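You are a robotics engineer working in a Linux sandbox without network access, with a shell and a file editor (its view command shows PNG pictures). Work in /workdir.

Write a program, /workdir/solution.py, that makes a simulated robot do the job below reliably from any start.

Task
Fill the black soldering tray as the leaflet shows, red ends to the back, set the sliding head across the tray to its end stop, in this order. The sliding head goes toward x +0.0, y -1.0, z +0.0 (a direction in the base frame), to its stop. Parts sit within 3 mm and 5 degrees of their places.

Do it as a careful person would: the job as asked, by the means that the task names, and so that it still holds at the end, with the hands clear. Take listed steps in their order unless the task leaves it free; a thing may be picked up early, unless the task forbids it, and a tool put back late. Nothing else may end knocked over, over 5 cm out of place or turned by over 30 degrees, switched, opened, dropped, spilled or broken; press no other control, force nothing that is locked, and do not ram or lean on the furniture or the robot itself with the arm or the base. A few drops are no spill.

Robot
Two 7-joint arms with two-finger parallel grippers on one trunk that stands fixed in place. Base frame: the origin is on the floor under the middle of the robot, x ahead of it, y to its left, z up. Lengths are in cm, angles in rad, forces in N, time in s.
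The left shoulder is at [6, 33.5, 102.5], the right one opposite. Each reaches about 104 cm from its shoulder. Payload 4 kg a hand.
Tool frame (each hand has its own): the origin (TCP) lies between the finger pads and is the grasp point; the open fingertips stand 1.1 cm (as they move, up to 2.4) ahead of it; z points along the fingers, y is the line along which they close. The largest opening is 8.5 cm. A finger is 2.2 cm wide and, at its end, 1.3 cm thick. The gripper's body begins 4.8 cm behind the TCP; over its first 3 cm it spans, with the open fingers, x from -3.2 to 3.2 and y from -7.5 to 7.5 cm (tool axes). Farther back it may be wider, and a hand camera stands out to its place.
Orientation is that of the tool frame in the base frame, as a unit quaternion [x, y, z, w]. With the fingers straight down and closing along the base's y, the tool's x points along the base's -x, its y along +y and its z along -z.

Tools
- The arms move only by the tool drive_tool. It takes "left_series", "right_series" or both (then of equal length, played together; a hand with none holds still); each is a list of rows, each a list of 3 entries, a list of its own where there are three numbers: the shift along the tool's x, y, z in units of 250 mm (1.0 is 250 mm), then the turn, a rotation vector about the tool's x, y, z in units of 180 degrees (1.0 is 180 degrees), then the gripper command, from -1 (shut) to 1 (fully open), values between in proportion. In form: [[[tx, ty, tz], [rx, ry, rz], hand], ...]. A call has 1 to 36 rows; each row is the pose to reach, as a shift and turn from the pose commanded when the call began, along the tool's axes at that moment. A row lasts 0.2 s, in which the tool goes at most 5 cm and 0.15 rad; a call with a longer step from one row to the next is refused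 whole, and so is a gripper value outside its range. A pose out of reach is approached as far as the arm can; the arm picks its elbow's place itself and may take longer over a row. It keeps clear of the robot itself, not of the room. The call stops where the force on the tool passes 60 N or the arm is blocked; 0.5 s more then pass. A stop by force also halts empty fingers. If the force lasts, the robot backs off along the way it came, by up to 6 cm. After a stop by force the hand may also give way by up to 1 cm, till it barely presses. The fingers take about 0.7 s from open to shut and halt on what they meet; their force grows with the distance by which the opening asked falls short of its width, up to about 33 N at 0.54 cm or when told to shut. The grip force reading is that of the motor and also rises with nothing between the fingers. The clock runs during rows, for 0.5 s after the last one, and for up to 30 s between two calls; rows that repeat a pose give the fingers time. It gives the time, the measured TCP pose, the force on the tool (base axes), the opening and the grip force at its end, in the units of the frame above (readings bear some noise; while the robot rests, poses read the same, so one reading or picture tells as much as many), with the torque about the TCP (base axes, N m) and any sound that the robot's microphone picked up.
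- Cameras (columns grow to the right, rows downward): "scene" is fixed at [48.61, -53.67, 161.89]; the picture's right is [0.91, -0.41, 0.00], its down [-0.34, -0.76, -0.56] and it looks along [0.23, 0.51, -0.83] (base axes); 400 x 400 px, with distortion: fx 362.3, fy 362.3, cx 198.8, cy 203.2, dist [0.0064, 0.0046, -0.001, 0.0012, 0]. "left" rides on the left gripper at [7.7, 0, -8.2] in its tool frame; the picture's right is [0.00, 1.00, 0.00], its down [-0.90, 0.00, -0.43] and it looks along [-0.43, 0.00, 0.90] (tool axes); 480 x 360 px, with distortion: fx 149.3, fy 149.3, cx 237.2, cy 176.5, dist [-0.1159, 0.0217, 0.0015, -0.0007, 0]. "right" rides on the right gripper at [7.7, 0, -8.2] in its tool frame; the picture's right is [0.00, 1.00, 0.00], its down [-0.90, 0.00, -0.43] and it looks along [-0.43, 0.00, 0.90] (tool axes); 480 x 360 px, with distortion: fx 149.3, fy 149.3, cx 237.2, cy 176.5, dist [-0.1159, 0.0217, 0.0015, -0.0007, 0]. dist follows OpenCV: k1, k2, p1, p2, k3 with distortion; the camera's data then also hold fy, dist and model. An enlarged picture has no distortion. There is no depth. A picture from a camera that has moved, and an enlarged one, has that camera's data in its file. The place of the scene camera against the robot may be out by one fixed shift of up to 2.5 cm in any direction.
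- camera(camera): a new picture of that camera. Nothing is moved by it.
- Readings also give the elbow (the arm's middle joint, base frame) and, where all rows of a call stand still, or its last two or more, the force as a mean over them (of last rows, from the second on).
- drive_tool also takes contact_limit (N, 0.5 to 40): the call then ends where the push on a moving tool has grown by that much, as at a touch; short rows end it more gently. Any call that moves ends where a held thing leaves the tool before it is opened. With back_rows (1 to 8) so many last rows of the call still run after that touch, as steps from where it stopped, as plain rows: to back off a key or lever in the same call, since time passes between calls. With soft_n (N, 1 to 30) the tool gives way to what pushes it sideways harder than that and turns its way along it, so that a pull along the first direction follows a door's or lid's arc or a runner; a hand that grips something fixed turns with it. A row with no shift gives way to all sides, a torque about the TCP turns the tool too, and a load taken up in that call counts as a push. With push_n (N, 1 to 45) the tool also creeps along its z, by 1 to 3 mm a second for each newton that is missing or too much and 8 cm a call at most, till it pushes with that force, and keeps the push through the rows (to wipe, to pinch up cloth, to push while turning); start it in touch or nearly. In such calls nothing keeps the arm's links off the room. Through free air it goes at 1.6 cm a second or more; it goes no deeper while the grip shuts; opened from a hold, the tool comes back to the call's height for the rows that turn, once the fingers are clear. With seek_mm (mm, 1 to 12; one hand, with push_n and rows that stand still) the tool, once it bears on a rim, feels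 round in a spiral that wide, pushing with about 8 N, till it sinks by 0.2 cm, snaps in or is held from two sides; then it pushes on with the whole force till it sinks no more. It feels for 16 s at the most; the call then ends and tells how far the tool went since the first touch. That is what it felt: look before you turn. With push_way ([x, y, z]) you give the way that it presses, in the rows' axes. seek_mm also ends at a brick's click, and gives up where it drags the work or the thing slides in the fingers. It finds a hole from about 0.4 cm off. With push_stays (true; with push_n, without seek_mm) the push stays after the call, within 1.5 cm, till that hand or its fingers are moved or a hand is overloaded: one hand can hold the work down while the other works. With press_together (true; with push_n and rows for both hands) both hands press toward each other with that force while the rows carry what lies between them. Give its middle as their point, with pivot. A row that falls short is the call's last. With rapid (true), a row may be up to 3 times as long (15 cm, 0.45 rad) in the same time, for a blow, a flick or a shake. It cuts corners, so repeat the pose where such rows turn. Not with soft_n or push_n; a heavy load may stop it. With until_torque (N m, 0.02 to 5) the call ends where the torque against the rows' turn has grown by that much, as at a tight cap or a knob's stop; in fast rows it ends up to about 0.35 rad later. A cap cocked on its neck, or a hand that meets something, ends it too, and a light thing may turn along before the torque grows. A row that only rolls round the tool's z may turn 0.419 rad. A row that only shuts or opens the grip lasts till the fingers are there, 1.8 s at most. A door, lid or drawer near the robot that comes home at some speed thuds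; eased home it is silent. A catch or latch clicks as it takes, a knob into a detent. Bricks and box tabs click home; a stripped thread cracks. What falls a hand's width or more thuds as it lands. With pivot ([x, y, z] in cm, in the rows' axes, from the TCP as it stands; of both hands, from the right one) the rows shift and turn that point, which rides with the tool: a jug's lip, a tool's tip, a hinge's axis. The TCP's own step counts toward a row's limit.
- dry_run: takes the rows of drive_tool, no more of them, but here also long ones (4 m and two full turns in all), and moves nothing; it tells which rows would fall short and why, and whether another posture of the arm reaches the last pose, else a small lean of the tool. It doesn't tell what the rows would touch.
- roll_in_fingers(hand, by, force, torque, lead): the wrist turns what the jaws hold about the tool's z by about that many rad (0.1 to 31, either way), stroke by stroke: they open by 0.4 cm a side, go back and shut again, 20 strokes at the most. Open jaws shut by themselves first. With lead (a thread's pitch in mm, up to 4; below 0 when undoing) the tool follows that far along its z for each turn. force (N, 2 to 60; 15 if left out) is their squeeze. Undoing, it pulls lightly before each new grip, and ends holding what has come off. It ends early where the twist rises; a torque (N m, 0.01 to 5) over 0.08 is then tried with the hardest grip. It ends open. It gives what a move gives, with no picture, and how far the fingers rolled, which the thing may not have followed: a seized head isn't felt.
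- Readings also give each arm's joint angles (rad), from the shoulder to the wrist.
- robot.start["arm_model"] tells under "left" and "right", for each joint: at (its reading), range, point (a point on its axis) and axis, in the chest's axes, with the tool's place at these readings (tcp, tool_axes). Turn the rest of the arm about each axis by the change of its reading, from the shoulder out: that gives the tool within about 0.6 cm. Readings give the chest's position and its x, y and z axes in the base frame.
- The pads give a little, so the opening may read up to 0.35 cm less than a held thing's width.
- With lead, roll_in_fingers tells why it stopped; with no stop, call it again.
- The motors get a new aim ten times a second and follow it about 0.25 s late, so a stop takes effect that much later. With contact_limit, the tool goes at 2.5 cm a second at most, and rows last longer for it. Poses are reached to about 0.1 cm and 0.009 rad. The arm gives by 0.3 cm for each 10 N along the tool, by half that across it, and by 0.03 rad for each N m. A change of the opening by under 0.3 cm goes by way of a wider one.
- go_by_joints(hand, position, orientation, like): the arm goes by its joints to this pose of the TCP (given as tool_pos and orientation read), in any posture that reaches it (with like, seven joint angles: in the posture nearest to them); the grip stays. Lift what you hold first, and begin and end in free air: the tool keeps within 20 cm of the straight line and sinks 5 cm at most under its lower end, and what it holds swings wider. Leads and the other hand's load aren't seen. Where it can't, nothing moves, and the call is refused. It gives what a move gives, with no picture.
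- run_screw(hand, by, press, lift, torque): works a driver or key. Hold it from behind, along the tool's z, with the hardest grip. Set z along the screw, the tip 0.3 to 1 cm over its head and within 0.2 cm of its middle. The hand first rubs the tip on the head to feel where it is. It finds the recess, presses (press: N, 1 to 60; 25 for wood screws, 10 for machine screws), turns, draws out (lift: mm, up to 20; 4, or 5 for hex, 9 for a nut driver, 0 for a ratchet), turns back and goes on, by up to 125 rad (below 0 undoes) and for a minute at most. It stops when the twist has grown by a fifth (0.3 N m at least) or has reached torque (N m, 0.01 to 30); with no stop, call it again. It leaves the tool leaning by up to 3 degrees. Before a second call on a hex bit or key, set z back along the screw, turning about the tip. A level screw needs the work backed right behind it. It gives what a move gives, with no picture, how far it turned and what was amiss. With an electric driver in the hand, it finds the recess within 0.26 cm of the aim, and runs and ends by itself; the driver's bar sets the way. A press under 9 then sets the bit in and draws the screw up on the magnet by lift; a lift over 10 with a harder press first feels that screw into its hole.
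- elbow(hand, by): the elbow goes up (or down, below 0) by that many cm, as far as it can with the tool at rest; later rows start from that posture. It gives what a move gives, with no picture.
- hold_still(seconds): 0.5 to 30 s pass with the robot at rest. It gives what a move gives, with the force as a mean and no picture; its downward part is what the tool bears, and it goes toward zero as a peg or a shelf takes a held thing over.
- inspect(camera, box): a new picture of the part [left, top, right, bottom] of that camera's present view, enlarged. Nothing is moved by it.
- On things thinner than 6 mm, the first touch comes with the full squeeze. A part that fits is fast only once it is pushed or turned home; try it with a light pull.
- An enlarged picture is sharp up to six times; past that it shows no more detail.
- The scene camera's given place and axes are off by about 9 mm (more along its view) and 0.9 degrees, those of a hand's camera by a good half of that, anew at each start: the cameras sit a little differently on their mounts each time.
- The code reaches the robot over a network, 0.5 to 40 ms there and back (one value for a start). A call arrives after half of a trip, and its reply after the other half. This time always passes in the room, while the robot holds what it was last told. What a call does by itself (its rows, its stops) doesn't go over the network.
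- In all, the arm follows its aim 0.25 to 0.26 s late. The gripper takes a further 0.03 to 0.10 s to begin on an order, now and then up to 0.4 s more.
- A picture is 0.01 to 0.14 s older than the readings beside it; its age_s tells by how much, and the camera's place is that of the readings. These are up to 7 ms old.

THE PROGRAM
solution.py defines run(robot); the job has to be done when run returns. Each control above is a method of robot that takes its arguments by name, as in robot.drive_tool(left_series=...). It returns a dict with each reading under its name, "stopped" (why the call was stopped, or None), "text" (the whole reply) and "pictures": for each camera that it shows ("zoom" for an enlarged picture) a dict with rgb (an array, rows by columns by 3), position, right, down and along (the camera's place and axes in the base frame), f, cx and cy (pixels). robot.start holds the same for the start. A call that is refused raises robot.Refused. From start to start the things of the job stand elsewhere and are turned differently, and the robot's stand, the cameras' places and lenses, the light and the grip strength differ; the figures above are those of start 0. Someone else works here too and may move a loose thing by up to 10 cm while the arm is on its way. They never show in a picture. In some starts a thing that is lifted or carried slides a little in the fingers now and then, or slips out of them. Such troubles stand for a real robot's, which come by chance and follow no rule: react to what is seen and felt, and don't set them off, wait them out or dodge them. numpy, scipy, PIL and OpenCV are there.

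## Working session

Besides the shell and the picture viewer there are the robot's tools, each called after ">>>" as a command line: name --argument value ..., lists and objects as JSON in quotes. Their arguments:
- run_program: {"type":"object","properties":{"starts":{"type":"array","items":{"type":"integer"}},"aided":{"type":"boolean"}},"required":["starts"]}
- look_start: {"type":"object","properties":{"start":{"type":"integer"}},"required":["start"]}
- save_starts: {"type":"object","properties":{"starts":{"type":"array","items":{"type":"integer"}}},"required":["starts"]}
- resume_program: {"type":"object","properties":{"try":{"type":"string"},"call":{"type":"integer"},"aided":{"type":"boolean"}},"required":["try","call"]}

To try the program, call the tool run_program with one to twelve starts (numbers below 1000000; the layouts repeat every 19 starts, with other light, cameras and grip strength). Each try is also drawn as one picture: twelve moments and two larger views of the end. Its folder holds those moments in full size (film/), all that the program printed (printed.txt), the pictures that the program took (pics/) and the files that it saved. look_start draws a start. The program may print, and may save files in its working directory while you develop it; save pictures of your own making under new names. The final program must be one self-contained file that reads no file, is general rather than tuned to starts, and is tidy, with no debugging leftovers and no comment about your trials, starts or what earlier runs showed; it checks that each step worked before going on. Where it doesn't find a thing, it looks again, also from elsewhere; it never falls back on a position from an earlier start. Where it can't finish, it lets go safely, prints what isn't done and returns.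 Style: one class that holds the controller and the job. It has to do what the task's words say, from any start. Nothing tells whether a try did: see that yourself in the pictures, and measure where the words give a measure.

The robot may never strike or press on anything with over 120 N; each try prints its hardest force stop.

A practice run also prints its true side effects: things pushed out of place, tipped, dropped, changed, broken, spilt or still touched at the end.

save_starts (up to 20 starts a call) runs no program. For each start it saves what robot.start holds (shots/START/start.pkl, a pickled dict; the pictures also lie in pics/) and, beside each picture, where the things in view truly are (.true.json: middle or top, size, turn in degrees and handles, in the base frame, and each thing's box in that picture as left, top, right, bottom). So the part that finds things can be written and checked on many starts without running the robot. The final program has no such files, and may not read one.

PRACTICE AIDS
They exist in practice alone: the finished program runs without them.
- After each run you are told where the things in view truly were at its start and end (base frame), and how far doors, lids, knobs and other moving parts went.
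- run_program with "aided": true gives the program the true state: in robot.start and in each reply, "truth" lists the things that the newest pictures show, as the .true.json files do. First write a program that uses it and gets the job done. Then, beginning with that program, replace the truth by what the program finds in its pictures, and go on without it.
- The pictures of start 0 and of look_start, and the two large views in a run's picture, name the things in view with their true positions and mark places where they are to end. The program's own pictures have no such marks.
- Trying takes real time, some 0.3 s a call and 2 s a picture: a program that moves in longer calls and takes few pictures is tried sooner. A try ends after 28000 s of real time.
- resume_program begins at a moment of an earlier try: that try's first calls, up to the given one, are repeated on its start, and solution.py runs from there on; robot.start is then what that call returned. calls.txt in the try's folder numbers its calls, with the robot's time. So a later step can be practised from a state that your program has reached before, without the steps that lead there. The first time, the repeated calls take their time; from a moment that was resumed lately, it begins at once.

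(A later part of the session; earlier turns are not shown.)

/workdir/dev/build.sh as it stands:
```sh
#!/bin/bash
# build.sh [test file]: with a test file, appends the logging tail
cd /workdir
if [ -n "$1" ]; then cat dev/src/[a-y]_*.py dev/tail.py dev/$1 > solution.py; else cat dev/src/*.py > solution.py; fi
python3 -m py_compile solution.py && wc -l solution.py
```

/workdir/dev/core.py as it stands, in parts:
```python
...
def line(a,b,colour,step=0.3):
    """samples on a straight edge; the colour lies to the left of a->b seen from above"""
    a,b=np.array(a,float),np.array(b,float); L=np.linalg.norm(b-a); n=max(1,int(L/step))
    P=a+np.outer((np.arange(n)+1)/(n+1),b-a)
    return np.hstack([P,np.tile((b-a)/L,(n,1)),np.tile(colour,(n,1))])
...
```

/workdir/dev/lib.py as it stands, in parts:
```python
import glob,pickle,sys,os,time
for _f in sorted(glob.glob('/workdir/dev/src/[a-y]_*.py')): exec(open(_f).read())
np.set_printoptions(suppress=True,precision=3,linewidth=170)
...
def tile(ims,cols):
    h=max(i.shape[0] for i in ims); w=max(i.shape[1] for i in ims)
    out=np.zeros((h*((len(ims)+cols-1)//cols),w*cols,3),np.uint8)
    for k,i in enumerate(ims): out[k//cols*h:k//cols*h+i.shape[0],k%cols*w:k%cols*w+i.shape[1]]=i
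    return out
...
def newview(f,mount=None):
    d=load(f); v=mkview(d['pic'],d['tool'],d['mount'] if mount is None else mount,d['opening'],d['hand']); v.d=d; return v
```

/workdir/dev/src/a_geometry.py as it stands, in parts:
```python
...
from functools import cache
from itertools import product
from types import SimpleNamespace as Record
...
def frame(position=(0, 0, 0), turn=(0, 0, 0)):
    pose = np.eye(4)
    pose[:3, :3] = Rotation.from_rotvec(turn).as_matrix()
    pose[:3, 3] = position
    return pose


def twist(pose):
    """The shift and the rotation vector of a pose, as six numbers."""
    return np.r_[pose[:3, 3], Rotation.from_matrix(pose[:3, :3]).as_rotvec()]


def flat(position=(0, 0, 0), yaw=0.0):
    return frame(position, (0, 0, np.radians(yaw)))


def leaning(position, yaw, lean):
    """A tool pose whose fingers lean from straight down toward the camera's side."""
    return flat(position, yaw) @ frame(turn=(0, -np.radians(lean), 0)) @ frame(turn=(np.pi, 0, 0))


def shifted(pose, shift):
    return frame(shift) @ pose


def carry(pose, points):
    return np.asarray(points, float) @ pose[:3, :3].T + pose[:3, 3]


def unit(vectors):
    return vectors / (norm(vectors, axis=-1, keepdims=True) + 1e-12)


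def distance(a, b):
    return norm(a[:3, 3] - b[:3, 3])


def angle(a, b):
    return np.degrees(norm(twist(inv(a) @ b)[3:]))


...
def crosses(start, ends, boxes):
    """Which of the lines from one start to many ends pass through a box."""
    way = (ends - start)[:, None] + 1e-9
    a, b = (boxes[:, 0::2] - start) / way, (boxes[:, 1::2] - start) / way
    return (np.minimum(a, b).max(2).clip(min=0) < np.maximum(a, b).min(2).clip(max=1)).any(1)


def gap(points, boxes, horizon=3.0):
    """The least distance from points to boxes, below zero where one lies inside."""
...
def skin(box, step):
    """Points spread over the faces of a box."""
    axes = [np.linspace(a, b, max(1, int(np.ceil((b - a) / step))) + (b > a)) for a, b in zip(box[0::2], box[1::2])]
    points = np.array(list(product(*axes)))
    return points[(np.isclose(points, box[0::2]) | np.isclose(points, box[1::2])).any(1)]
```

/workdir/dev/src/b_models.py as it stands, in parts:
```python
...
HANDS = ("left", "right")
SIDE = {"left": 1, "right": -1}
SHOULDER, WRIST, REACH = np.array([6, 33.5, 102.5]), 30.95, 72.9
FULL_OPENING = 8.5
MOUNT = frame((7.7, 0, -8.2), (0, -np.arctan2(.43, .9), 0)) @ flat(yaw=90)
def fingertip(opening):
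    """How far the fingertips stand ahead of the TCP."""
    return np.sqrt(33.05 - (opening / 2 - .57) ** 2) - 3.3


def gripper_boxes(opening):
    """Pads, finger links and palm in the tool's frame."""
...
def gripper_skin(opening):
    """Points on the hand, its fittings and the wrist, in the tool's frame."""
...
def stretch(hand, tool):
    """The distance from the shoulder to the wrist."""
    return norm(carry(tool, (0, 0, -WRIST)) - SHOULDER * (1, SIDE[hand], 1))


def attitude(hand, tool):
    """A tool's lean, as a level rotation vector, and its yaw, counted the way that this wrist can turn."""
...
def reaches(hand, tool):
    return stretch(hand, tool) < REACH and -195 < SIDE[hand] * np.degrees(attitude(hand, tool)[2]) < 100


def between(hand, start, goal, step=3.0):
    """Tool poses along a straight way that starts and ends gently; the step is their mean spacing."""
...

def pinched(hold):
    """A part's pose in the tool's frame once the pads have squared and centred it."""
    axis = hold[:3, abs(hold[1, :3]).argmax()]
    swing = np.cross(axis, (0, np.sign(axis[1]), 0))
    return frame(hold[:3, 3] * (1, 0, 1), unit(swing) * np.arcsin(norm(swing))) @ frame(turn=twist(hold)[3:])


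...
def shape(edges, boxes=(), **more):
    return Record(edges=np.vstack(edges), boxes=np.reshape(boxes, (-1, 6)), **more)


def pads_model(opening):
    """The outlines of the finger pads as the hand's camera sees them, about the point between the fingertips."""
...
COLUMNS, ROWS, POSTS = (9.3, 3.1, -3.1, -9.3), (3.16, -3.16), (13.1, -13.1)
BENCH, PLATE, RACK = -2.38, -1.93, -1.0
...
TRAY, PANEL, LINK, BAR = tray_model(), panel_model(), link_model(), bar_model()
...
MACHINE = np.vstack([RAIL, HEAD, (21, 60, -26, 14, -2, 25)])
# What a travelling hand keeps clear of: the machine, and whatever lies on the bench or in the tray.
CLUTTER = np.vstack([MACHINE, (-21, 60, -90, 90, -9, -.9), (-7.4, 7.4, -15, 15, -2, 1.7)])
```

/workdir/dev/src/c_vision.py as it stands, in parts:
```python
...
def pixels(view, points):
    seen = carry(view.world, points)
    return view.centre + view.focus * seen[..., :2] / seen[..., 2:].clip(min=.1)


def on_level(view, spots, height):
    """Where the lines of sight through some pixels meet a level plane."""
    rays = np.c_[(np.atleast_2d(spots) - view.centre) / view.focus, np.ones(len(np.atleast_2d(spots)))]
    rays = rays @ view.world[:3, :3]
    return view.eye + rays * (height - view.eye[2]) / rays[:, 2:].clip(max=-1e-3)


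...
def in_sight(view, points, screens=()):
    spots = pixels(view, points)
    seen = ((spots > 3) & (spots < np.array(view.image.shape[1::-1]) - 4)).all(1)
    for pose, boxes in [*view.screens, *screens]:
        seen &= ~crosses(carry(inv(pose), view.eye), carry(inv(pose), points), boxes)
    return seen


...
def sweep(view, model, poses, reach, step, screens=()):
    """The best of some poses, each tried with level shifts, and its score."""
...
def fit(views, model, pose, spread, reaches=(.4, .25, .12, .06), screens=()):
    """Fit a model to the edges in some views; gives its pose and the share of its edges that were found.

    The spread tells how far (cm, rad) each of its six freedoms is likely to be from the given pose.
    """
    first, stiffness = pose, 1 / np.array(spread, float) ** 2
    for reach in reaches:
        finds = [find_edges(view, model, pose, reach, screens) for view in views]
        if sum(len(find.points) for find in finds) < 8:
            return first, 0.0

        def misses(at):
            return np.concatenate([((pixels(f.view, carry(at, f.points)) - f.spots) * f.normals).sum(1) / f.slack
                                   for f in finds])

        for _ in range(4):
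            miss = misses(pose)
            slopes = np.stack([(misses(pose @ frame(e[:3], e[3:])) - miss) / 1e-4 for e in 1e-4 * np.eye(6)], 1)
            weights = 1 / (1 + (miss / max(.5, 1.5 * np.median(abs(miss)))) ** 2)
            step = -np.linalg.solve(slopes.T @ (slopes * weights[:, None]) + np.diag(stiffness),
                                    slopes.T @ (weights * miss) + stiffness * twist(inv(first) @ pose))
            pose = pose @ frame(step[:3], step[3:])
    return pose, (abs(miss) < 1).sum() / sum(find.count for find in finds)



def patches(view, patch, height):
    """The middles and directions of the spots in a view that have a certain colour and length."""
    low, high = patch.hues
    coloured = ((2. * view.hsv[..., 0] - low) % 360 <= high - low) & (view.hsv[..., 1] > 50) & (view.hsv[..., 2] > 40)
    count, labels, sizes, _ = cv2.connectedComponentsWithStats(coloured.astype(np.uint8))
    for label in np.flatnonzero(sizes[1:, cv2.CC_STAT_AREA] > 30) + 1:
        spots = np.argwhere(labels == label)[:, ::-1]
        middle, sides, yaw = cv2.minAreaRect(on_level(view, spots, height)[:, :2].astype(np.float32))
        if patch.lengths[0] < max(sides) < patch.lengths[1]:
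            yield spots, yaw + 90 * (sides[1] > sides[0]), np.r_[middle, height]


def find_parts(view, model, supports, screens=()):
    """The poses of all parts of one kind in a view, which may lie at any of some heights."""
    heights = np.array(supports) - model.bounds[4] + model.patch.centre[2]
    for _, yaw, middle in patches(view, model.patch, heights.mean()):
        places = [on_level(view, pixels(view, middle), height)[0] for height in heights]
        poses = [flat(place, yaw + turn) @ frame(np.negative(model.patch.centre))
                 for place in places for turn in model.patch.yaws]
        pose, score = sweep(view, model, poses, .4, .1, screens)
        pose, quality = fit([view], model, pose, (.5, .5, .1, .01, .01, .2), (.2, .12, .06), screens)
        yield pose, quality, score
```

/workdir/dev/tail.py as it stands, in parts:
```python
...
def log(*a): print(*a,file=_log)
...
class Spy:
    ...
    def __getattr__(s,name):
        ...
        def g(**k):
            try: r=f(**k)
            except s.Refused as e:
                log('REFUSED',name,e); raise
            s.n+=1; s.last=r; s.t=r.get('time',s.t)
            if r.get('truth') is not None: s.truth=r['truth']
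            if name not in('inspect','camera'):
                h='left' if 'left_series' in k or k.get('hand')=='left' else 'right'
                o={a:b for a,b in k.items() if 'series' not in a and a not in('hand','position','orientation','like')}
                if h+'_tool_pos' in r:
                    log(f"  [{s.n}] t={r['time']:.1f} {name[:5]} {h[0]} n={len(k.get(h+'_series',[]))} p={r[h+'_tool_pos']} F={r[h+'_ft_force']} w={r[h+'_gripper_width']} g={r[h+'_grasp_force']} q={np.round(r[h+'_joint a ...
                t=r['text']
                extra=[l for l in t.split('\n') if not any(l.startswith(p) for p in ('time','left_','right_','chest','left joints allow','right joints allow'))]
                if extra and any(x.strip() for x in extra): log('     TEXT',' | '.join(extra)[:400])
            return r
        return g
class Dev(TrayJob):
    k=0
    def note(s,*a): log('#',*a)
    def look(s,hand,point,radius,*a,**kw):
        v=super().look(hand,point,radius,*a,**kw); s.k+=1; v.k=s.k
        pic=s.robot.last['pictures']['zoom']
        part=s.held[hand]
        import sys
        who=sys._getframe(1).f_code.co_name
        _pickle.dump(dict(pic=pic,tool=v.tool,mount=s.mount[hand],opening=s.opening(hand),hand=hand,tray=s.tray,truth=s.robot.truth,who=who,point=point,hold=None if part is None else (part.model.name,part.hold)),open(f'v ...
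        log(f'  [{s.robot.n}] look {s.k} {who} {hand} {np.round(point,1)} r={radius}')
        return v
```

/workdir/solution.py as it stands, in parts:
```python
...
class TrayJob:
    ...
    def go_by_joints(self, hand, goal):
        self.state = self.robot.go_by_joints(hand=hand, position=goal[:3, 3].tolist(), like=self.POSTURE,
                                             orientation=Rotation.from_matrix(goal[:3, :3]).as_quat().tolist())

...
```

```bash
cd /workdir; python3 - <<'E'
p='dev/src/c_vision.py'; s=open(p).read()
a=s.index("def find_parts")
s=s[:a]+'''def shows_key(views, model, pose, screens=()):
    return fit(views, model.key, pose, (.02, .02, .02, .01, .01, .01), (.06,), screens)[1] > .5


def find_parts(view, model, heights):
    """The poses of all parts of one kind in a view, which may lie at any of some heights."""
    heights = np.array(heights) - model.bounds[4] + model.patch.centre[2]
    for yaw, middle in patches(view, model.patch, heights.mean()):
        places = [on_level(view, pixels(view, middle), height)[0] for height in heights]
        poses = [flat(place, yaw + turn) @ frame(np.negative(model.patch.centre))
                 for place in places for turn in model.patch.yaws]
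        pose, score = sweep(view, model, poses, .4, .1)
        if score > .3 and in_sight(view, carry(pose, skin(model.bounds, 1))).mean() > .6:
            pose, quality = fit([view], model, pose, (.5, .5, .3, .01, .01, .2), (.2, .12, .06))
            if quality > .5 and shows_key([view], model, pose):
                yield pose

'''
s=s.replace('''        spots = np.argwhere(labels == label)[:, ::-1]
        middle, sides, yaw = cv2.minAreaRect(on_level(view, spots, height)[:, :2].astype(np.float32))''','''        points = on_level(view, np.argwhere(labels == label)[:, ::-1], height)
        middle, sides, yaw = cv2.minAreaRect(points[:, :2].astype(np.float32))''')
s=s.replace("yield spots, yaw + 90","yield yaw + 90")
s=s.replace("for find in finds)\n\ndef patches","for find in finds)\n\n\ndef patches").replace("for find in finds)\n\n\n\ndef patches","for find in finds)\n\n\ndef patches")
open(p,'w').write(s)
E
cat > dev/src/d_robot.py <<'E'

# ---------------------------------------------------------------- the job

class Mishap(Exception):
    """A step did not go as planned."""


class TrayJob:
    POSTURE = [0.3, 0.5, -0.1, 1.4, 0.0, 1.1, -0.3]
    ABOVE, HOVER = (0, 0, 4.2), (0, 0, 2.5)
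    SPOTS = [(-14, 8), (-14, 28), (-14, -10), (0, 35), (17, 27), (0, -32), (0, 8), (0, -8), (-14, -30),
             (14, 40), (14, -36), (-6, 46), (-4, -44)]

    def __init__(self, robot):
        self.robot = robot
        self.state = robot.start
        self.lens = {hand: robot.start["pictures"][hand] for hand in HANDS}
        self.mount = {hand: MOUNT for hand in HANDS}
        self.tool = {hand: self.reading(hand) for hand in HANDS}
        self.averaged = {hand: 1 for hand in HANDS}
        self.asked = {hand: FULL_OPENING for hand in HANDS}
        self.hand = "left"
        self.tray = self.held = None
        self.loose, self.failed = [], []
        self.slots = [Record(model=model, pose=pose, filled=False) for model, pose in
                      [(PANEL, flat((ROWS[0], y, -.32))) for y in COLUMNS]
                      + [(PANEL, flat((ROWS[1], y, -.32))) for y in COLUMNS[::-1]]
                      + [(LINK, flat((0, y, .53), 90)) for y in COLUMNS]
                      + [(BAR, flat((x, 0, .43), 90)) for x in ROWS]]

    # ------------------------------------------------------------ plain moves of the working hand

    def reading(self, hand):
        return frame(self.state[f"{hand}_tool_pos"], Rotation.from_quat(self.state[f"{hand}_orientation"]).as_rotvec())

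    def here(self):
        return self.tool[self.hand]

    def opening(self):
        return float(np.clip(self.state[f"{self.hand}_gripper_width"], 0, FULL_OPENING))

    def arrive(self, aim):
        """Take in a move's result. The arm is steadier than its readings, so they only nudge the known pose."""
        hand, reading = self.hand, self.reading(self.hand)
        arrived = not self.state["stopped"] and distance(reading, aim) < .7 and angle(reading, aim) < 3
        self.averaged[hand] = min(self.averaged[hand] + 1, 10) if arrived else 1
        nudge = twist(inv(aim) @ reading) / self.averaged[hand]
        self.note("off", twist(inv(aim) @ reading), self.averaged[hand])
        self.tool[hand] = aim @ frame(nudge[:3], nudge[3:])
        if self.held and self.opening() < self.held.width - .55:
            self.held = None
            raise Mishap("a part slipped out of the fingers")
        return arrived

    def drive(self, poses, **options):
        """Drive through some poses, one row each; tells whether the tool got to the last."""
        grip = 2 * self.asked[self.hand] / FULL_OPENING - 1
        for first in range(0, len(poses), 36):
            batch = poses[first:first + 36]
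            steps = [twist(inv(self.here()) @ pose) for pose in batch]
            rows = [[(step[:3] / 25).tolist(), (step[3:] / np.pi).tolist(), grip] for step in steps]
            self.state = self.robot.drive_tool(**{f"{self.hand}_series": rows}, **options)
            if not self.arrive(batch[-1]):
                return False
        return True

    def move(self, goal, step=3.0):
        return self.drive(between(self.hand, self.here(), goal, step) + [goal])

    def feel(self, goal, step, force):
        """Creep to a pose until something is touched; gives the distance that is left."""
        way = self.here()[:3, 3] - goal[:3, 3]
        shares = np.linspace(1, 0, int(norm(way) / step) + 2)[1:]
        self.drive([shifted(goal, share * way) for share in shares], contact_limit=force)
        return float((self.here()[:3, 3] - goal[:3, 3]) @ unit(way))

    def set_opening(self, opening):
        self.asked[self.hand] = opening
        self.drive([self.here()])

    def home_pose(self):
        return leaning((46, 35 * SIDE[self.hand], 105), 0, 10)

    def untwist(self):
        """Bring the arm into the posture from which it works."""
        goal = self.home_pose()
        self.state = self.robot.go_by_joints(hand=self.hand, position=goal[:3, 3].tolist(), like=self.POSTURE,
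                                             orientation=Rotation.from_matrix(goal[:3, :3]).as_quat().tolist())
        self.arrive(goal)

    def use(self, hand):
        """Make a hand the working one, once the other is out of the way."""
        if hand != self.hand:
            self.travel(self.home_pose())
            self.hand = hand

    # ------------------------------------------------------------ travelling

    def room(self, tool, boxes, opening=None):
        """How far the hand, with what it holds, stays from some boxes in the tray's frame."""
        points = gripper_skin(round(opening or max(self.opening(), self.asked[self.hand]), 1))
        if self.held and not opening:
            points = np.vstack([points, carry(self.held.hold, skin(self.held.model.bounds, 1))])
        return gap(carry(inv(self.tray) @ tool, points), boxes)

    def is_free(self, start, goal, margin):
        longest = max(REACH, stretch(self.hand, start), stretch(self.hand, goal)) + .01
        return all(stretch(self.hand, pose) < longest and self.room(pose, CLUTTER) > margin
                   for pose in between(self.hand, start, goal, 1.5))

    def detours(self, pose):
        """Places to which the hand can withdraw from a pose in a straight line."""
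        side = SIDE[self.hand]
        shifts = [(0, 0, 0), (0, 0, 4), (0, 0, 9), (-3, 0, 16), (-5, 0, 24), (-13, 0, 3), (-20, 0, 6), (0, 8 * side, 3)]
        places = [shifted(pose, shift) for shift in shifts] + [pose @ frame((0, 0, -back)) for back in (8, 16, 24)]
        margin = min(1.0, self.room(pose, CLUTTER) - .15)
        return [place for place in places if stretch(self.hand, place) < REACH + .3 and self.is_free(pose, place, margin)]

    def travel(self, goal):
        """Go to a pose by the shortest way found that keeps clear of the machine."""
        start = self.here()
        stations = [start, goal]
        if not self.is_free(start, goal, 1.0):
            ways = sorted(product(self.detours(start), self.detours(goal)),
                          key=lambda way: distance(start, way[0]) + distance(*way) + distance(way[1], goal))
            way = next((way for way in ways if self.is_free(*way, 1.0)), None)
            if way is None:
                raise Mishap("there is no clear way for the hand")
            stations = [start, *way, goal]
        poses = [pose for a, b in zip(stations, stations[1:]) for pose in between(self.hand, a, b)]
        if not self.drive(poses + [goal]):
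            raise Mishap("the arm did not get through")

    # ------------------------------------------------------------ looking

    def look(self, point, radius):
        """An enlarged picture of the surroundings of a point."""
        lens, tool = self.lens[self.hand], self.here()
        world = inv(tool @ self.mount[self.hand])
        x, y, depth = carry(world, point)
        off = np.array([x, y]) / depth
        squeeze = 1 + lens["dist"][0] * (off @ off) + lens["dist"][1] * (off @ off) ** 2
        size = np.array(lens["rgb"].shape[1::-1])
        half = size / size[1] * np.clip(lens["f"] * np.arctan(radius / depth), 27, size[1] / 2 - 1)
        middle = np.clip((lens["cx"], lens["cy"]) + lens["f"] * off * squeeze, half, size - half)
        box = [int(side) for side in (*(middle - half), *(middle + half))]
        picture = self.robot.inspect(camera=self.hand, box=box)["pictures"]["zoom"]
        rgb = cv2.GaussianBlur(picture["rgb"].astype(np.float32), (0, 0), .7)
        screens = [(tool, gripper_boxes(self.opening()))] + ([] if self.tray is None else [(self.tray, MACHINE)])
        return Record(image=np.log(rgb + 20), hsv=cv2.cvtColor(rgb.astype(np.uint8), cv2.COLOR_RGB2HSV),
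                      focus=picture["f"], centre=np.array([picture["cx"], picture["cy"]]), world=world,
                      eye=inv(world)[:3, 3], tool=tool, screens=screens)

    def viewpoints(self, point, away):
        """Tool poses from which the camera sees a point from so far away, the steepest views first."""
        sight = carry(MOUNT, away * unit(np.array([0, -.12, 1])))
        for lean, yaw in product((20, 30, 40, 50), (0, -30, 30, -60, 60, -90)):
            pose = leaning((0, 0, 0), yaw * SIDE[self.hand], lean)
            pose[:3, 3] = point - carry(pose, sight)
            eye, aim = carry(inv(self.tray), [(pose @ MOUNT)[:3, 3], point])
            if (stretch(self.hand, pose) < REACH - .8 and self.room(pose, CLUTTER) > 1.5
                    and not crosses(eye, aim[None], MACHINE + np.tile((-.8, .8), 3))[0]):
                yield pose

    def find_fingertips(self):
        """The pose of the point between the open fingertips, in the camera's frame."""
        best = Record(quality=0)
        for x, y in ((62, 38), (56, 44), (66, 30), (58, 22)):
            self.move(leaning((x, y * SIDE[self.hand], 104), 0, 28))
            model, tips = pads_model(self.opening()), self.here() @ frame((0, 0, fingertip(self.opening())))
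            view = self.look(carry(tips, (0, 0, -.7)), 5.5)
            view.screens = []
            tips, _ = sweep(view, model, [tips @ frame((0, 0, z)) for z in np.arange(-2, 2.1, .2)], 1.5, .1)
            tips, quality = fit([view], model, tips, (1, 1, 1, .003, .003, .03), (.25, .12, .06))
            self.note("pads", quality, twist(inv(view.tool) @ tips))
            if quality > best.quality:
                best = Record(quality=quality, pose=view.world @ tips)
            if quality > .8:
                break
        if best.quality < .5:
            raise Mishap("the camera does not show the fingers")
        return best.pose

    def find_tray(self):
        """Search the bench for the tray, from one place after another."""
        for x, y in ((52, 8), (52, -5), (58, 25), (45, 12)):
            self.move(leaning((x, y * SIDE[self.hand], 104), 0, 25))
            guess = flat((x + 18, 0, 76))
            view = self.look(guess[:3, 3], 35)
            pose, _ = sweep(view, TRAY.border, [guess @ flat(yaw=yaw) for yaw in range(-15, 16, 5)], 22, .6)
            pose, quality = fit([view], TRAY.border, pose, (3, 3, 3, .005, .005, .1), (1.5, 1, .5, .3))
            self.note("tray", quality, twist(pose))
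            if quality > .55:
                return pose
        raise Mishap("the tray is not to be found")

    def calibrate(self):
        """Work out how the camera sits on the hand, and where the tray stands, from views of fingers and tray."""
        side, sightings = SIDE[self.hand], []
        tips, tips_on_tool = self.find_fingertips(), np.array([0, 0, fingertip(self.opening())])
        first = self.mount[self.hand] = shifted(MOUNT, tips_on_tool - (MOUNT @ tips)[:3, 3])
        if self.tray is None:
            self.tray = self.find_tray()
        for place, yaw, lean in (((-6, 3, 11), 0, 20), ((-1, 2, 11), -90, 22), ((-6, 2, 11), -170, 5),
                                 ((-8, 6, 9), -30, 30), ((-5, 4, 10), 45, 12)):
            self.travel(leaning(carry(self.tray, np.multiply(place, (1, side, 1))), yaw * side, lean))
            view = self.look(self.tray[:3, 3], 15)
            pose, _ = sweep(view, TRAY, [shifted(self.tray, (0, 0, z)) for z in (0, -.4, .4, -.8, .8)], 1.6, .2)
            pose, quality = fit([view], TRAY, pose, (1, 1, 1, .01, .01, .03), (.3, .2, .12, .06))
            self.note("sighting", quality, twist(pose))
            if quality > .5:
                sightings.append((view.tool, view.world @ pose))
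            if len(sightings) == 4:
                break
        if len(sightings) < 3:
            raise Mishap("the tray is not seen well enough")

        def unpack(x):
            return first @ frame(x[:3], x[3:6]), flat(x[6:9], x[9])

        def misses(x):
            mount, tray = unpack(x)
            seen = [twist(inv(tray) @ tool @ mount @ pose) * (1, 1, 1, 15, 15, 30) for tool, pose in sightings]
            fingers = twist(mount @ tips)
            return np.concatenate([*seen, 3 * (fingers[:3] - tips_on_tool), [fingers[3:] @ (-18, 0, 24)]])

        result = least_squares(misses, np.r_[np.zeros(6), self.tray[:3, 3], 0], loss="soft_l1", f_scale=.1)
        self.mount[self.hand], self.tray = unpack(result.x)
        self.note("calib", self.hand, result.x, np.sqrt((result.fun[:-4].reshape(-1, 6) ** 2).mean(0)), len(sightings), result.fun[-4:])

E
cat > dev/src/e_job.py <<'E'
    # ------------------------------------------------------------ finding loose parts

    def settled(self, view, model, pose):
        """A part's pose, made more exact by setting it on the surface that it is seen to lie on."""
        x, y, z = carry(inv(self.tray) @ pose, (0, 0, model.bounds[4]))
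        levels = [PLATE] if -8 < x < 13.5 and abs(y) < 26 else [BENCH, RACK]
        level = min(levels, key=lambda level: abs(level - z))
        if abs(level - z) > .7 or abs(x) < 7.4 and abs(y) < 15:
            return pose
        place = on_level(view, pixels(view, pose[:3, 3]), pose[2, 3] + level - z)[0]
        pose = flat(place, np.degrees(np.arctan2(pose[1, 0], pose[0, 0])))
        return fit([view], model, pose, (.3, .3, .002, .001, .001, .1), (.12, .06))[0]

    def notice(self, view, model):
        """Bring the list of loose parts of one kind up to date with a view."""
        found = [self.settled(view, model, pose)
                 for pose in find_parts(view, model, self.tray[2, 3] + np.array([BENCH, RACK, 0]))]
        self.loose = [part for part in self.loose if part.model is not model
                      or not (in_sight(view, carry(part.pose, skin(model.bounds, 1))).all()
                              or any(distance(part.pose, pose) < 1.4 for pose in found))]
        for pose in found:
            known = [self.tray @ slot.pose for slot in self.slots if slot.filled and slot.model is model]
            known += [part.pose for part in self.loose if part.model is model]
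            if all(distance(pose, other) > 1.2 for other in known) and carry(inv(self.tray), pose[:3, 3])[0] < 32:
                self.loose.append(Record(model=model, pose=pose))
        self.note("loose", model.name, [np.round([*p.pose[:3, 3], np.degrees(twist(p.pose)[5])], 1).tolist() for p in self.loose if p.model is model])

    def survey(self, model, near, variant=0):
        """Look over the bench, outward from a place, until all parts of one kind that are still wanted are known."""
        wanted = sum(slot.model is model and not slot.filled for slot in self.slots)
        away = 28 + .42 * model.bounds[1]
        for spot in sorted(self.SPOTS, key=lambda spot: norm(np.subtract(spot, near))):
            if sum(part.model is model for part in self.loose) >= wanted:
                return
            self.use("left" if spot[1] > 0 else "right")
            point = carry(self.tray, (*spot, BENCH))
            poses = list(islice(self.viewpoints(point, away), 2 * variant + 1))
            if poses:
                self.travel(poses[-1])
                self.notice(self.look(point, away - 12.5), model)

    # ------------------------------------------------------------ choosing a part and a grasp

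    def placing(self, hand, slot, hold, width):
        """The pose, in the tray's frame, in which a part that is held in some way can be set into a slot."""
        for turn in slot.model.turns:
            target = slot.pose @ flat(yaw=turn)
            tool = self.tray @ target @ inv(hold)
            if (reaches(hand, shifted(tool, self.ABOVE)) and self.room(tool, MACHINE, width) > 1
                    and self.room(tool, TRAY.boxes, width) > .08):
                return target
        return None

    def leeway(self, tool, opening, part):
        """How far the open hand stays from everything but the part that it is after."""
        points = carry(tool, gripper_skin(opening))
        others = [(other.pose, other.model.boxes) for other in self.loose if other is not part]
        others += [(self.tray @ slot.pose, slot.model.boxes) for slot in self.slots if slot.filled]
        others = [other for other in others if distance(other[0], tool) < 7 + other[1].max()]
        return min(gap(carry(inv(pose), points), boxes) for pose, boxes in [(self.tray, FIXTURES), *others])

    def way_out(self, hand, tool, opening, part):
        """The roomiest straight way from a grasp up into the open, and the room along it."""
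        back, aside = -tool[:3, 2], np.array([0, SIDE[hand], 0])
        ways = [4.2 * unit(way) for way in (np.array([0, 0, 1]), back, back + (.4, 0, 0), back + .4 * aside)]
        rooms = [min(.9, *(self.leeway(shifted(tool, way * share), opening, part) for share in (.15, .3, .5, .75, 1)))
                 if reaches(hand, shifted(tool, way)) else -9 for way in ways]
        return ways[np.argmax(rooms)], max(rooms)

    def plan(self, slot, parts, hands=HANDS):
        """The best part for a slot, and the hand and grasp with which to take it."""
        best = Record(cost=25, part=None)
        for part, hand in product(parts, hands):
            middle = carry(inv(self.tray), part.pose[:3, 3])
            base = (norm(middle - slot.pose[:3, 3]) / 25 + .5 * (hand != self.hand)
                    + max(0, -SIDE[hand] * middle[1]) / 10 + max(0, -SIDE[hand] * slot.pose[1, 3]) / 10)
            for grasp in part.model.grasps:
                cost, tool = base + grasp.cost, part.pose @ grasp.tool
                if cost > best.cost:
                    break
                if not reaches(hand, tool):
                    continue
                room = self.leeway(tool, grasp.opening, part)
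                cost += sum(5 for other in self.failed if distance(tool, other) < 2.5 and angle(tool, other) < 12)
                if cost + crowding(room) < best.cost:
                    cost += 3 * (self.placing(hand, slot, pinched(inv(grasp.tool)), grasp.width) is None)
                if cost + crowding(room) < best.cost:
                    way, room_out = self.way_out(hand, tool, grasp.opening, part)
                    cost += crowding(min(room, room_out))
                    if cost < best.cost:
                        best = Record(cost=cost, part=part, hand=hand, grasp=grasp, way=way, room=min(room, room_out))
        return best if best.part else None

    # ------------------------------------------------------------ picking up

    def sight(self, part):
        """A part's pose as seen from close by, or None if it is no longer there."""
        model, view = part.model, self.look(part.pose[:3, 3], 3.5 + .8 * part.model.bounds[1])
        turns = np.arange(-2, 3) * 5 / model.bounds[1]
        pose, _ = sweep(view, model, [shifted(part.pose, (0, 0, z)) @ flat(yaw=turn) for turn in turns
                                      for z in (0, -.7, .7)], 1.2, .1)
        pose, quality = fit([view], model, pose, (.5, .5, .5, .01, .01, .2), (.25, .12, .06))
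        self.note("sight", quality, shows_key([view], model, pose), twist(inv(part.pose) @ pose))
        return self.settled(view, model, pose) if quality > .45 and shows_key([view], model, pose) else None

    def pick(self, slot, plan):
        part, grasp = plan.part, plan.grasp
        self.note("plan", plan.hand, part.model.name, part.pose[:3, 3], "cost", plan.cost, "room", plan.room, "att", np.degrees(attitude(plan.hand, part.pose @ grasp.tool)), grasp.width, grasp.opening, plan.way)
        self.use(plan.hand)
        self.asked[self.hand] = grasp.opening
        self.failed.append(part.pose @ grasp.tool)
        self.sought = part.pose
        self.travel(shifted(part.pose @ grasp.tool, plan.way))
        pose = self.sight(part)
        if pose is None:
            self.loose = [other for other in self.loose if other is not part]
            raise Mishap(f"a {part.model.name} is not where it was")
        moved, part.pose = distance(pose, part.pose), pose
        if moved > .6:
            self.failed.pop()
            return
        tool = pose @ grasp.tool
        self.move(shifted(tool, plan.way))
        if self.feel(tool, .25 if plan.room > .6 else .12, 4) < .75:
            self.set_opening(0)
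        self.loose = [other for other in self.loose if other is not part]
        if self.asked[self.hand] == 0 and abs(self.opening() - grasp.width + .1) < .35:
            self.held = Record(model=part.model, width=grasp.width, hold=pinched(inv(self.here()) @ pose))
            self.failed.pop()
        else:
            self.set_opening(grasp.opening)
        self.move(shifted(tool, plan.way), 1.0)
        if not self.held:
            raise Mishap(f"a {part.model.name} could not be gripped")

    # ------------------------------------------------------------ setting down

    def look_at_slot(self, slot, pose):
        """A view of a part at or over its slot, and the tray's pose as that view shows it."""
        model = slot.model
        point = pose[:3, 3] + (0, 0, -1)
        if model is BAR:
            point = point + 6 * np.sign(self.here()[:3, 0] @ pose[:3, 0]) * pose[:3, 0]
        view = self.look(point, 4 + .55 * model.bounds[1])
        screens = [(pose, model.bounds[None])]
        screens += [(self.tray @ other.pose, other.model.bounds[None]) for other in self.slots if other.filled]
        tray, _ = sweep(view, TRAY, [self.tray], .4, .08, screens)
        tray, quality = fit([view], TRAY, tray, (.3, .3, .2, .0005, .0005, .02), (.15, .1, .06), screens)
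        self.note("local tray", quality, twist(inv(self.tray) @ tray))
        return view, tray if quality > .4 else self.tray

    def check_hold(self, view):
        """Measure how the part sits in the fingers."""
        model, expected = self.held.model, view.tool @ self.held.hold
        pose, _ = sweep(view, model, [expected], .4, .08)
        pose, quality = fit([view], model, pose, (.3, .1, .05, .003, .02, .02), (.15, .1, .06))
        self.note("hold", quality, twist(inv(expected) @ pose), twist(inv(view.tool) @ pose)[:3])
        if quality > .45:
            self.held.hold = inv(view.tool) @ pose

    def let_go(self):
        width, self.held = self.held.width, None
        self.set_opening(width + .6)
        self.move(shifted(self.here(), (0, 0, 3.5)), 1.0)

    def insert(self, slot):
        """Line the held part up over its slot and lower it in; tells whether it went in."""
        tray, tries = self.tray, 0
        for _ in range(8):
            target = self.placing(self.hand, slot, self.held.hold, self.held.width)
            if target is None or tries == 4:
                break
            hover = shifted(tray @ target @ inv(self.held.hold), self.HOVER)
            if distance(self.here(), hover) > 3:
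                self.travel(shifted(hover, np.subtract(self.ABOVE, self.HOVER)))
            self.move(hover, 1.0)
            view, tray = self.look_at_slot(slot, self.here() @ self.held.hold)
            self.check_hold(view)
            tool = tray @ target @ inv(self.held.hold)
            if distance(shifted(tool, self.HOVER), hover) > .4 or angle(tool, hover) > 1.5:
                continue
            self.move(shifted(tool, self.HOVER))
            left = self.feel(shifted(tool, (0, 0, -.1)), .1, 5)
            self.note("insert", slot.model.name, "left", left)
            if left < .38:
                self.let_go()
                return True
            tries += 1
            self.move(shifted(self.here(), self.HOVER), 1.0)
        return False

    def put_aside(self):
        """Set the held part down on a free spot of the bench, to take it afresh."""
        model, side = self.held.model, SIDE[self.hand]
        for x, y, yaw in product((6, 0, 10, -5), (35, 31, 39), (0, 180, 90, -90)):
            pose = self.tray @ flat((x, side * y, BENCH - model.bounds[4]), yaw)
            tool, body = pose @ inv(self.held.hold), carry(pose, skin(model.bounds, 1))
            if (reaches(self.hand, shifted(tool, self.ABOVE)) and self.room(tool, MACHINE) > 1
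                    and all(gap(carry(inv(part.pose), body), part.model.boxes) > 2.9 for part in self.loose)):
                break
        else:
            raise Mishap("there is no free spot on the bench")
        self.travel(shifted(tool, self.ABOVE))
        self.check_hold(self.look((self.here() @ self.held.hold)[:3, 3], 3 + .8 * model.bounds[1]))
        tool = pose @ inv(self.held.hold)
        self.move(shifted(tool, (0, 0, 1.5)), 1.0)
        self.feel(shifted(tool, (0, 0, -.4)), .12, 3)
        self.let_go()
        self.loose.append(Record(model=model, pose=pose))

    def is_seated(self, slot):
        """Whether the hand's camera shows a part lying true in a slot."""
        view, tray = self.look_at_slot(slot, self.tray @ slot.pose)
        pose, _ = sweep(view, slot.model, [tray @ slot.pose], .4, .08)
        pose, quality = fit([view], slot.model, pose, (.3, .3, .1, .02, .02, .1), (.15, .1, .06))
        off = twist(inv(tray @ slot.pose) @ pose)
        self.note("seated", slot.model.name, quality, off)
        return quality > .45 and norm(off[:2]) < .22 and abs(off[2]) < .3 and norm(off[3:]) < np.radians(4.5)

    def fill(self, slot):
        """Get a part into a slot, starting over after any mishap."""
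        model = slot.model
        self.sought = self.tray @ flat((*model.usual, 0))
        for attempt in range(10):
            try:
                if not self.held:
                    self.survey(model, carry(inv(self.tray), self.sought[:3, 3])[:2], attempt // 3)
                    plan = self.plan(slot, [part for part in self.loose if part.model is model])
                    if plan is None:
                        self.loose = [part for part in self.loose if part.model is not model]
                        continue
                    self.pick(slot, plan)
                if self.held:
                    if self.insert(slot):
                        slot.filled = self.is_seated(slot)
                        self.sought = self.here()
                    else:
                        self.put_aside()
                if slot.filled:
                    return
            except Mishap as mishap:
                self.note("MISHAP", mishap)
                self.sought = self.here()
        raise Mishap(f"a {model.name} would not go into its place")

    # ------------------------------------------------------------ the head

    def slide_head(self):
        """Take the head by its handle and slide it along the rail to its stop."""
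        self.use("left")
        grip = self.tray @ leaning((-.8, 23, 15.2), 0, 50)
        self.asked[self.hand] = 5.5
        self.travel(grip @ frame((0, 0, -7)))
        self.look(carry(self.tray, (0, 23, 15)), 6)
        self.feel(grip, .4, 5)
        self.set_opening(0)
        self.look(carry(self.tray, (0, 23, 15)), 6)
        way = self.tray[:3, 1]
        left = self.feel(shifted(grip, -40 * way), .5, 25)
        self.note("slide", left)
        left = self.feel(shifted(grip, -42 * way), .1, 10)
        self.note("slide", left)
        self.set_opening(5.5)
        self.move(self.here() @ frame((0, 0, -10)))
        self.move(self.home_pose())

    def run(self):
        for self.hand in HANDS:
            self.untwist()
        for hand in HANDS[::-1]:
            self.use(hand)
            self.calibrate()
        for slot in self.slots:
            self.fill(slot)
        self.slide_head()
E
python3 - <<'E'
p='/workdir/dev/src/a_geometry.py'; s=open(p).read()
s=s.replace("from itertools import product","from itertools import islice, product"); open(p,'w').write(s)
p='/workdir/dev/src/b_models.py'; s=open(p).read()
s=s.replace("# What a travelling hand","FIXTURES = np.vstack([MACHINE, TRAY.boxes])\n# What a travelling hand")
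s=s.replace('''def pinched(hold):''','''def crowding(room):
    """What it costs to grasp with so little room."""
    return 8 * max(0, .9 - room) + 12 * max(0, -room)


def pinched(hold):''')
open(p,'w').write(s)
p='/workdir/dev/tail.py'; s=open(p).read()
a=s.index("class Dev")
s=s[:a]+'''class Dev(TrayJob):
    k=0
    def note(s,*a): log('#',*[round(float(x),3) if isinstance(x,(float,np.floating)) else x for x in a])
    def look(s,point,radius):
        v=super().look(point,radius); s.k+=1; v.k=s.k; hand=s.hand
        pic=s.robot.last['pictures']['zoom']
        import sys
        who=sys._getframe(1).f_code.co_name; who2=sys._getframe(2).f_code.co_name
        _pickle.dump(dict(pic=pic,tool=v.tool,mount=s.mount[hand],opening=s.opening(),hand=hand,tray=s.tray,truth=s.robot.truth,who=who,who2=who2,point=point,filled=[x.filled for x in s.slots],hold=None if not s.held else (s.held.model.name,s.held.hold)),open(f'v{s.k:03d}.pkl','wb'))
        log(f'  [{s.robot.n}] look {s.k} {who} {hand} {np.round(point,1)} r={radius:.1f}')
        if s.robot.truth and who in('sight','look_at_slot','put_aside'):
            near=[t for t in s.robot.truth if 'yaw' in t and any(n in t['name'] for n in('solar','link','bar'))]
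            if near:
                t=min(near,key=lambda t:norm(np.array(t['centre'])-point)); log('   truth',t['name'][-5:],t['centre'],t['yaw'],t['tilt'])
        return v
'''
s=s.replace("if extra and any(x.strip() for x in extra)","if extra and any(x.strip() for x in extra) and 'changed by as much' not in t").replace("{r['stopped'] or ''}","{(r['stopped'] or '')[:100]}")
open(p,'w').write(s)
E
cat > dev/t_full.py <<'E'
def run(robot):
    j=Dev(Spy(robot))
    try: j.run()
    except Mishap as e: print('NOT DONE',e); log('NOT DONE',e)
E
dev/build.sh t_full.py
cat > /tmp/w/c.py <<'E'
exec(open('/workdir/dev/lib.py').read())
fs=sorted(glob.glob('runs/00[789]*/v*.pkl'))
FP=[]; MISS=[]; n=0
t0=time.time()
for f in fs:
    v=newview(f)
    if v.d['who']!='run': continue
    z=v.d['tray'][2,3]; v.screens.append((v.d['tray'],MACHINE))
    for m in (PANEL,LINK,BAR):
        tr=[t for t in v.d['truth'] if m.name+'' in t['name'] and 'board' not in t['name']]; got=set()
        for T in find_parts(v,m,np.array([BENCH,RACK,0])+z):
            d=[norm(T[:3,3]-t['centre']) for t in tr]
            if d and min(d)<1.6: got.add(int(np.argmin(d))); n+=1
            else: FP.append((m.name,f,T[:3,3]))
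            if d and .7<min(d)<1.6: print('far',f,m.name,T[:3,3]-tr[np.argmin(d)]['centre'])
        for i,t in enumerate(tr):
            if i not in got and in_sight(v,carry(flat(t['centre'],t['yaw']),skin(m.bounds,1))).all(): MISS.append((f,t['name'],t['centre']))
print(time.time()-t0,n); print(FP); print(MISS)
E
python3 /tmp/w/c.py
```

```text
998 solution.pyTraceback (most recent call last):
  File "/tmp/w/c.py", line 1, in <module>
    exec(open('/workdir/dev/lib.py').read())
    ~~~~^^^^^^^^^^^^^^^^^^^^^^^^^^^^^^^^^^^^
  File "<string>", line 2, in <module>
  File "<string>", line 3
    def settled(self, view, model, pose):
IndentationError: unexpected indent
```

```bash
cd /workdir; python3 - <<'E'
p='dev/lib.py'; s=open(p).read()
s=s.replace("for _f in sorted(glob.glob('/workdir/dev/src/[a-y]_*.py')): exec(open(_f).read())","exec(''.join(open(_f).read() for _f in sorted(glob.glob('/workdir/dev/src/[a-y]_*.py'))))")
open(p,'w').write(s)
E
python3 /tmp/w/c.py
```

```text
far runs/008_start15/v010.pkl link [0.3   0.041 0.656]
far runs/008_start17/v010.pkl link [0.163 0.083 0.78 ]
far runs/008_start6/v021.pkl panel [ 0.49  -0.636  0.883]
far runs/009_start12/v009.pkl link [ 0.299 -0.107  0.867]
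far runs/009_start15/v009.pkl link [0.238 0.062 0.879]
far runs/009_start15/v009.pkl link [0.303 0.029 0.751]
far runs/009_start15/v018.pkl panel [-0.117  1.023 -1.055]
far runs/009_start16/v009.pkl link [ 0.349 -0.038  0.867]
far runs/009_start6/v009.pkl link [0.258 0.069 0.804]
far runs/009_start6/v019.pkl panel [ 0.546 -0.668  0.96 ]
far runs/009_start7/v009.pkl link [0.222 0.131 0.918]
143.33710360527039 275
[('link', 'runs/007_start0/v007.pkl', array([57.989, 22.348, 76.834])), ('link', 'runs/007_start0/v007.pkl', array([52.727, 15.771, 75.748])), ('link', 'runs/007_start0/v018.pkl', array([54.058, -9.318, 74.4  ])), ('link', 'runs/008_start15/v008.pkl', array([ 51.041, -12.419,  74.224])), ('link', 'runs/008_start17/v008.pkl', array([53.609, 18.814, 74.716])), ('link', 'runs/008_start17/v009.pkl', array([59.252, 11.369, 74.701])), ('link', 'runs/008_start17/v020.pkl', array([ 59.321, -21.938,  74.792])), ('link', 'runs/008_start17/v021.pkl', array([53.825, -6.98 , 74.695])), ('link', 'runs/008_start2/v008.pkl', array([52.709, -3.494, 74.851])), ('panel', 'runs/008_start2/v019.pkl', array([ 55.852, -10.934,  76.889])), ('link', 'runs/008_start6/v008.pkl', array([52.019, 24.251, 74.983])), ('link', 'runs/008_start6/v008.pkl', array([ 51.499, -10.091,  74.91 ])), ('link', 'runs/009_start11/v018.pkl', array([54.458, -7.361, 74.635])), ('link', 'runs/009_start12/v007.pkl', array([52.114, -7.787, 74.593])), ('link', 'runs/009_start12/v007.pkl', array([51.015, 19.072, 75.876])), ('link', 'runs/009_start6/v007.pkl', array([52.003, 24.461, 74.497])), ('link', 'runs/009_start7/v007.pkl', array([54.316, 23.777, 74.292])), ('link', 'runs/009_start7/v019.pkl', array([54.528, -9.659, 74.671]))]
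[('runs/007_start0/v018.pkl', 'hold-down bar', [68.3, -36.9, 74.6]), ('runs/008_start15/v010.pkl', 'copper link', [60.7, 32.1, 74.7]), ('runs/008_start2/v019.pkl', 'hold-down bar', [71.8, -29.1, 74.6]), ('runs/008_start2/v019.pkl', 'hold-down bar', [64.3, -37.8, 74.6])]
```

```bash
cd /workdir; ls; ls dev dev/src runs; cat dev/build.sh; wc -l dev/src/*
```

```text
__pycache__
dev
pics
runs
shots
solution.py
start0
dev:
base.py
build.sh
core.py
edge.py
fing.py
fit_tray.py
he.py
lib.py
mont.py
mounts1.pkl
src
t_full.py
t_head.py
t_probe.py
t_survey.py
tail.py
util.py

dev/src:
a_geometry.py
b_models.py
c_vision.py
d_robot.py
e_job.py

runs:
002_start1
003_start1
004_start1
005_start1
006_start1
007_start0
008_start11
008_start15
008_start16
008_start17
008_start2
008_start6
009_start11
009_start12
009_start15
009_start16
009_start6
009_start7
010_start0
011_start0
012_start0
013_start0
#!/bin/bash
# build.sh [test file]: with a test file, appends the logging tail
cd /workdir
if [ -n "$1" ]; then cat dev/src/[a-y]_*.py dev/tail.py dev/$1 > solution.py; else cat dev/src/*.py > solution.py; fi
python3 -m py_compile solution.py && wc -l solution.py
   89 dev/src/a_geometry.py
  213 dev/src/b_models.py
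  146 dev/src/c_vision.py
  230 dev/src/d_robot.py
  275 dev/src/e_job.py
  953 total
```

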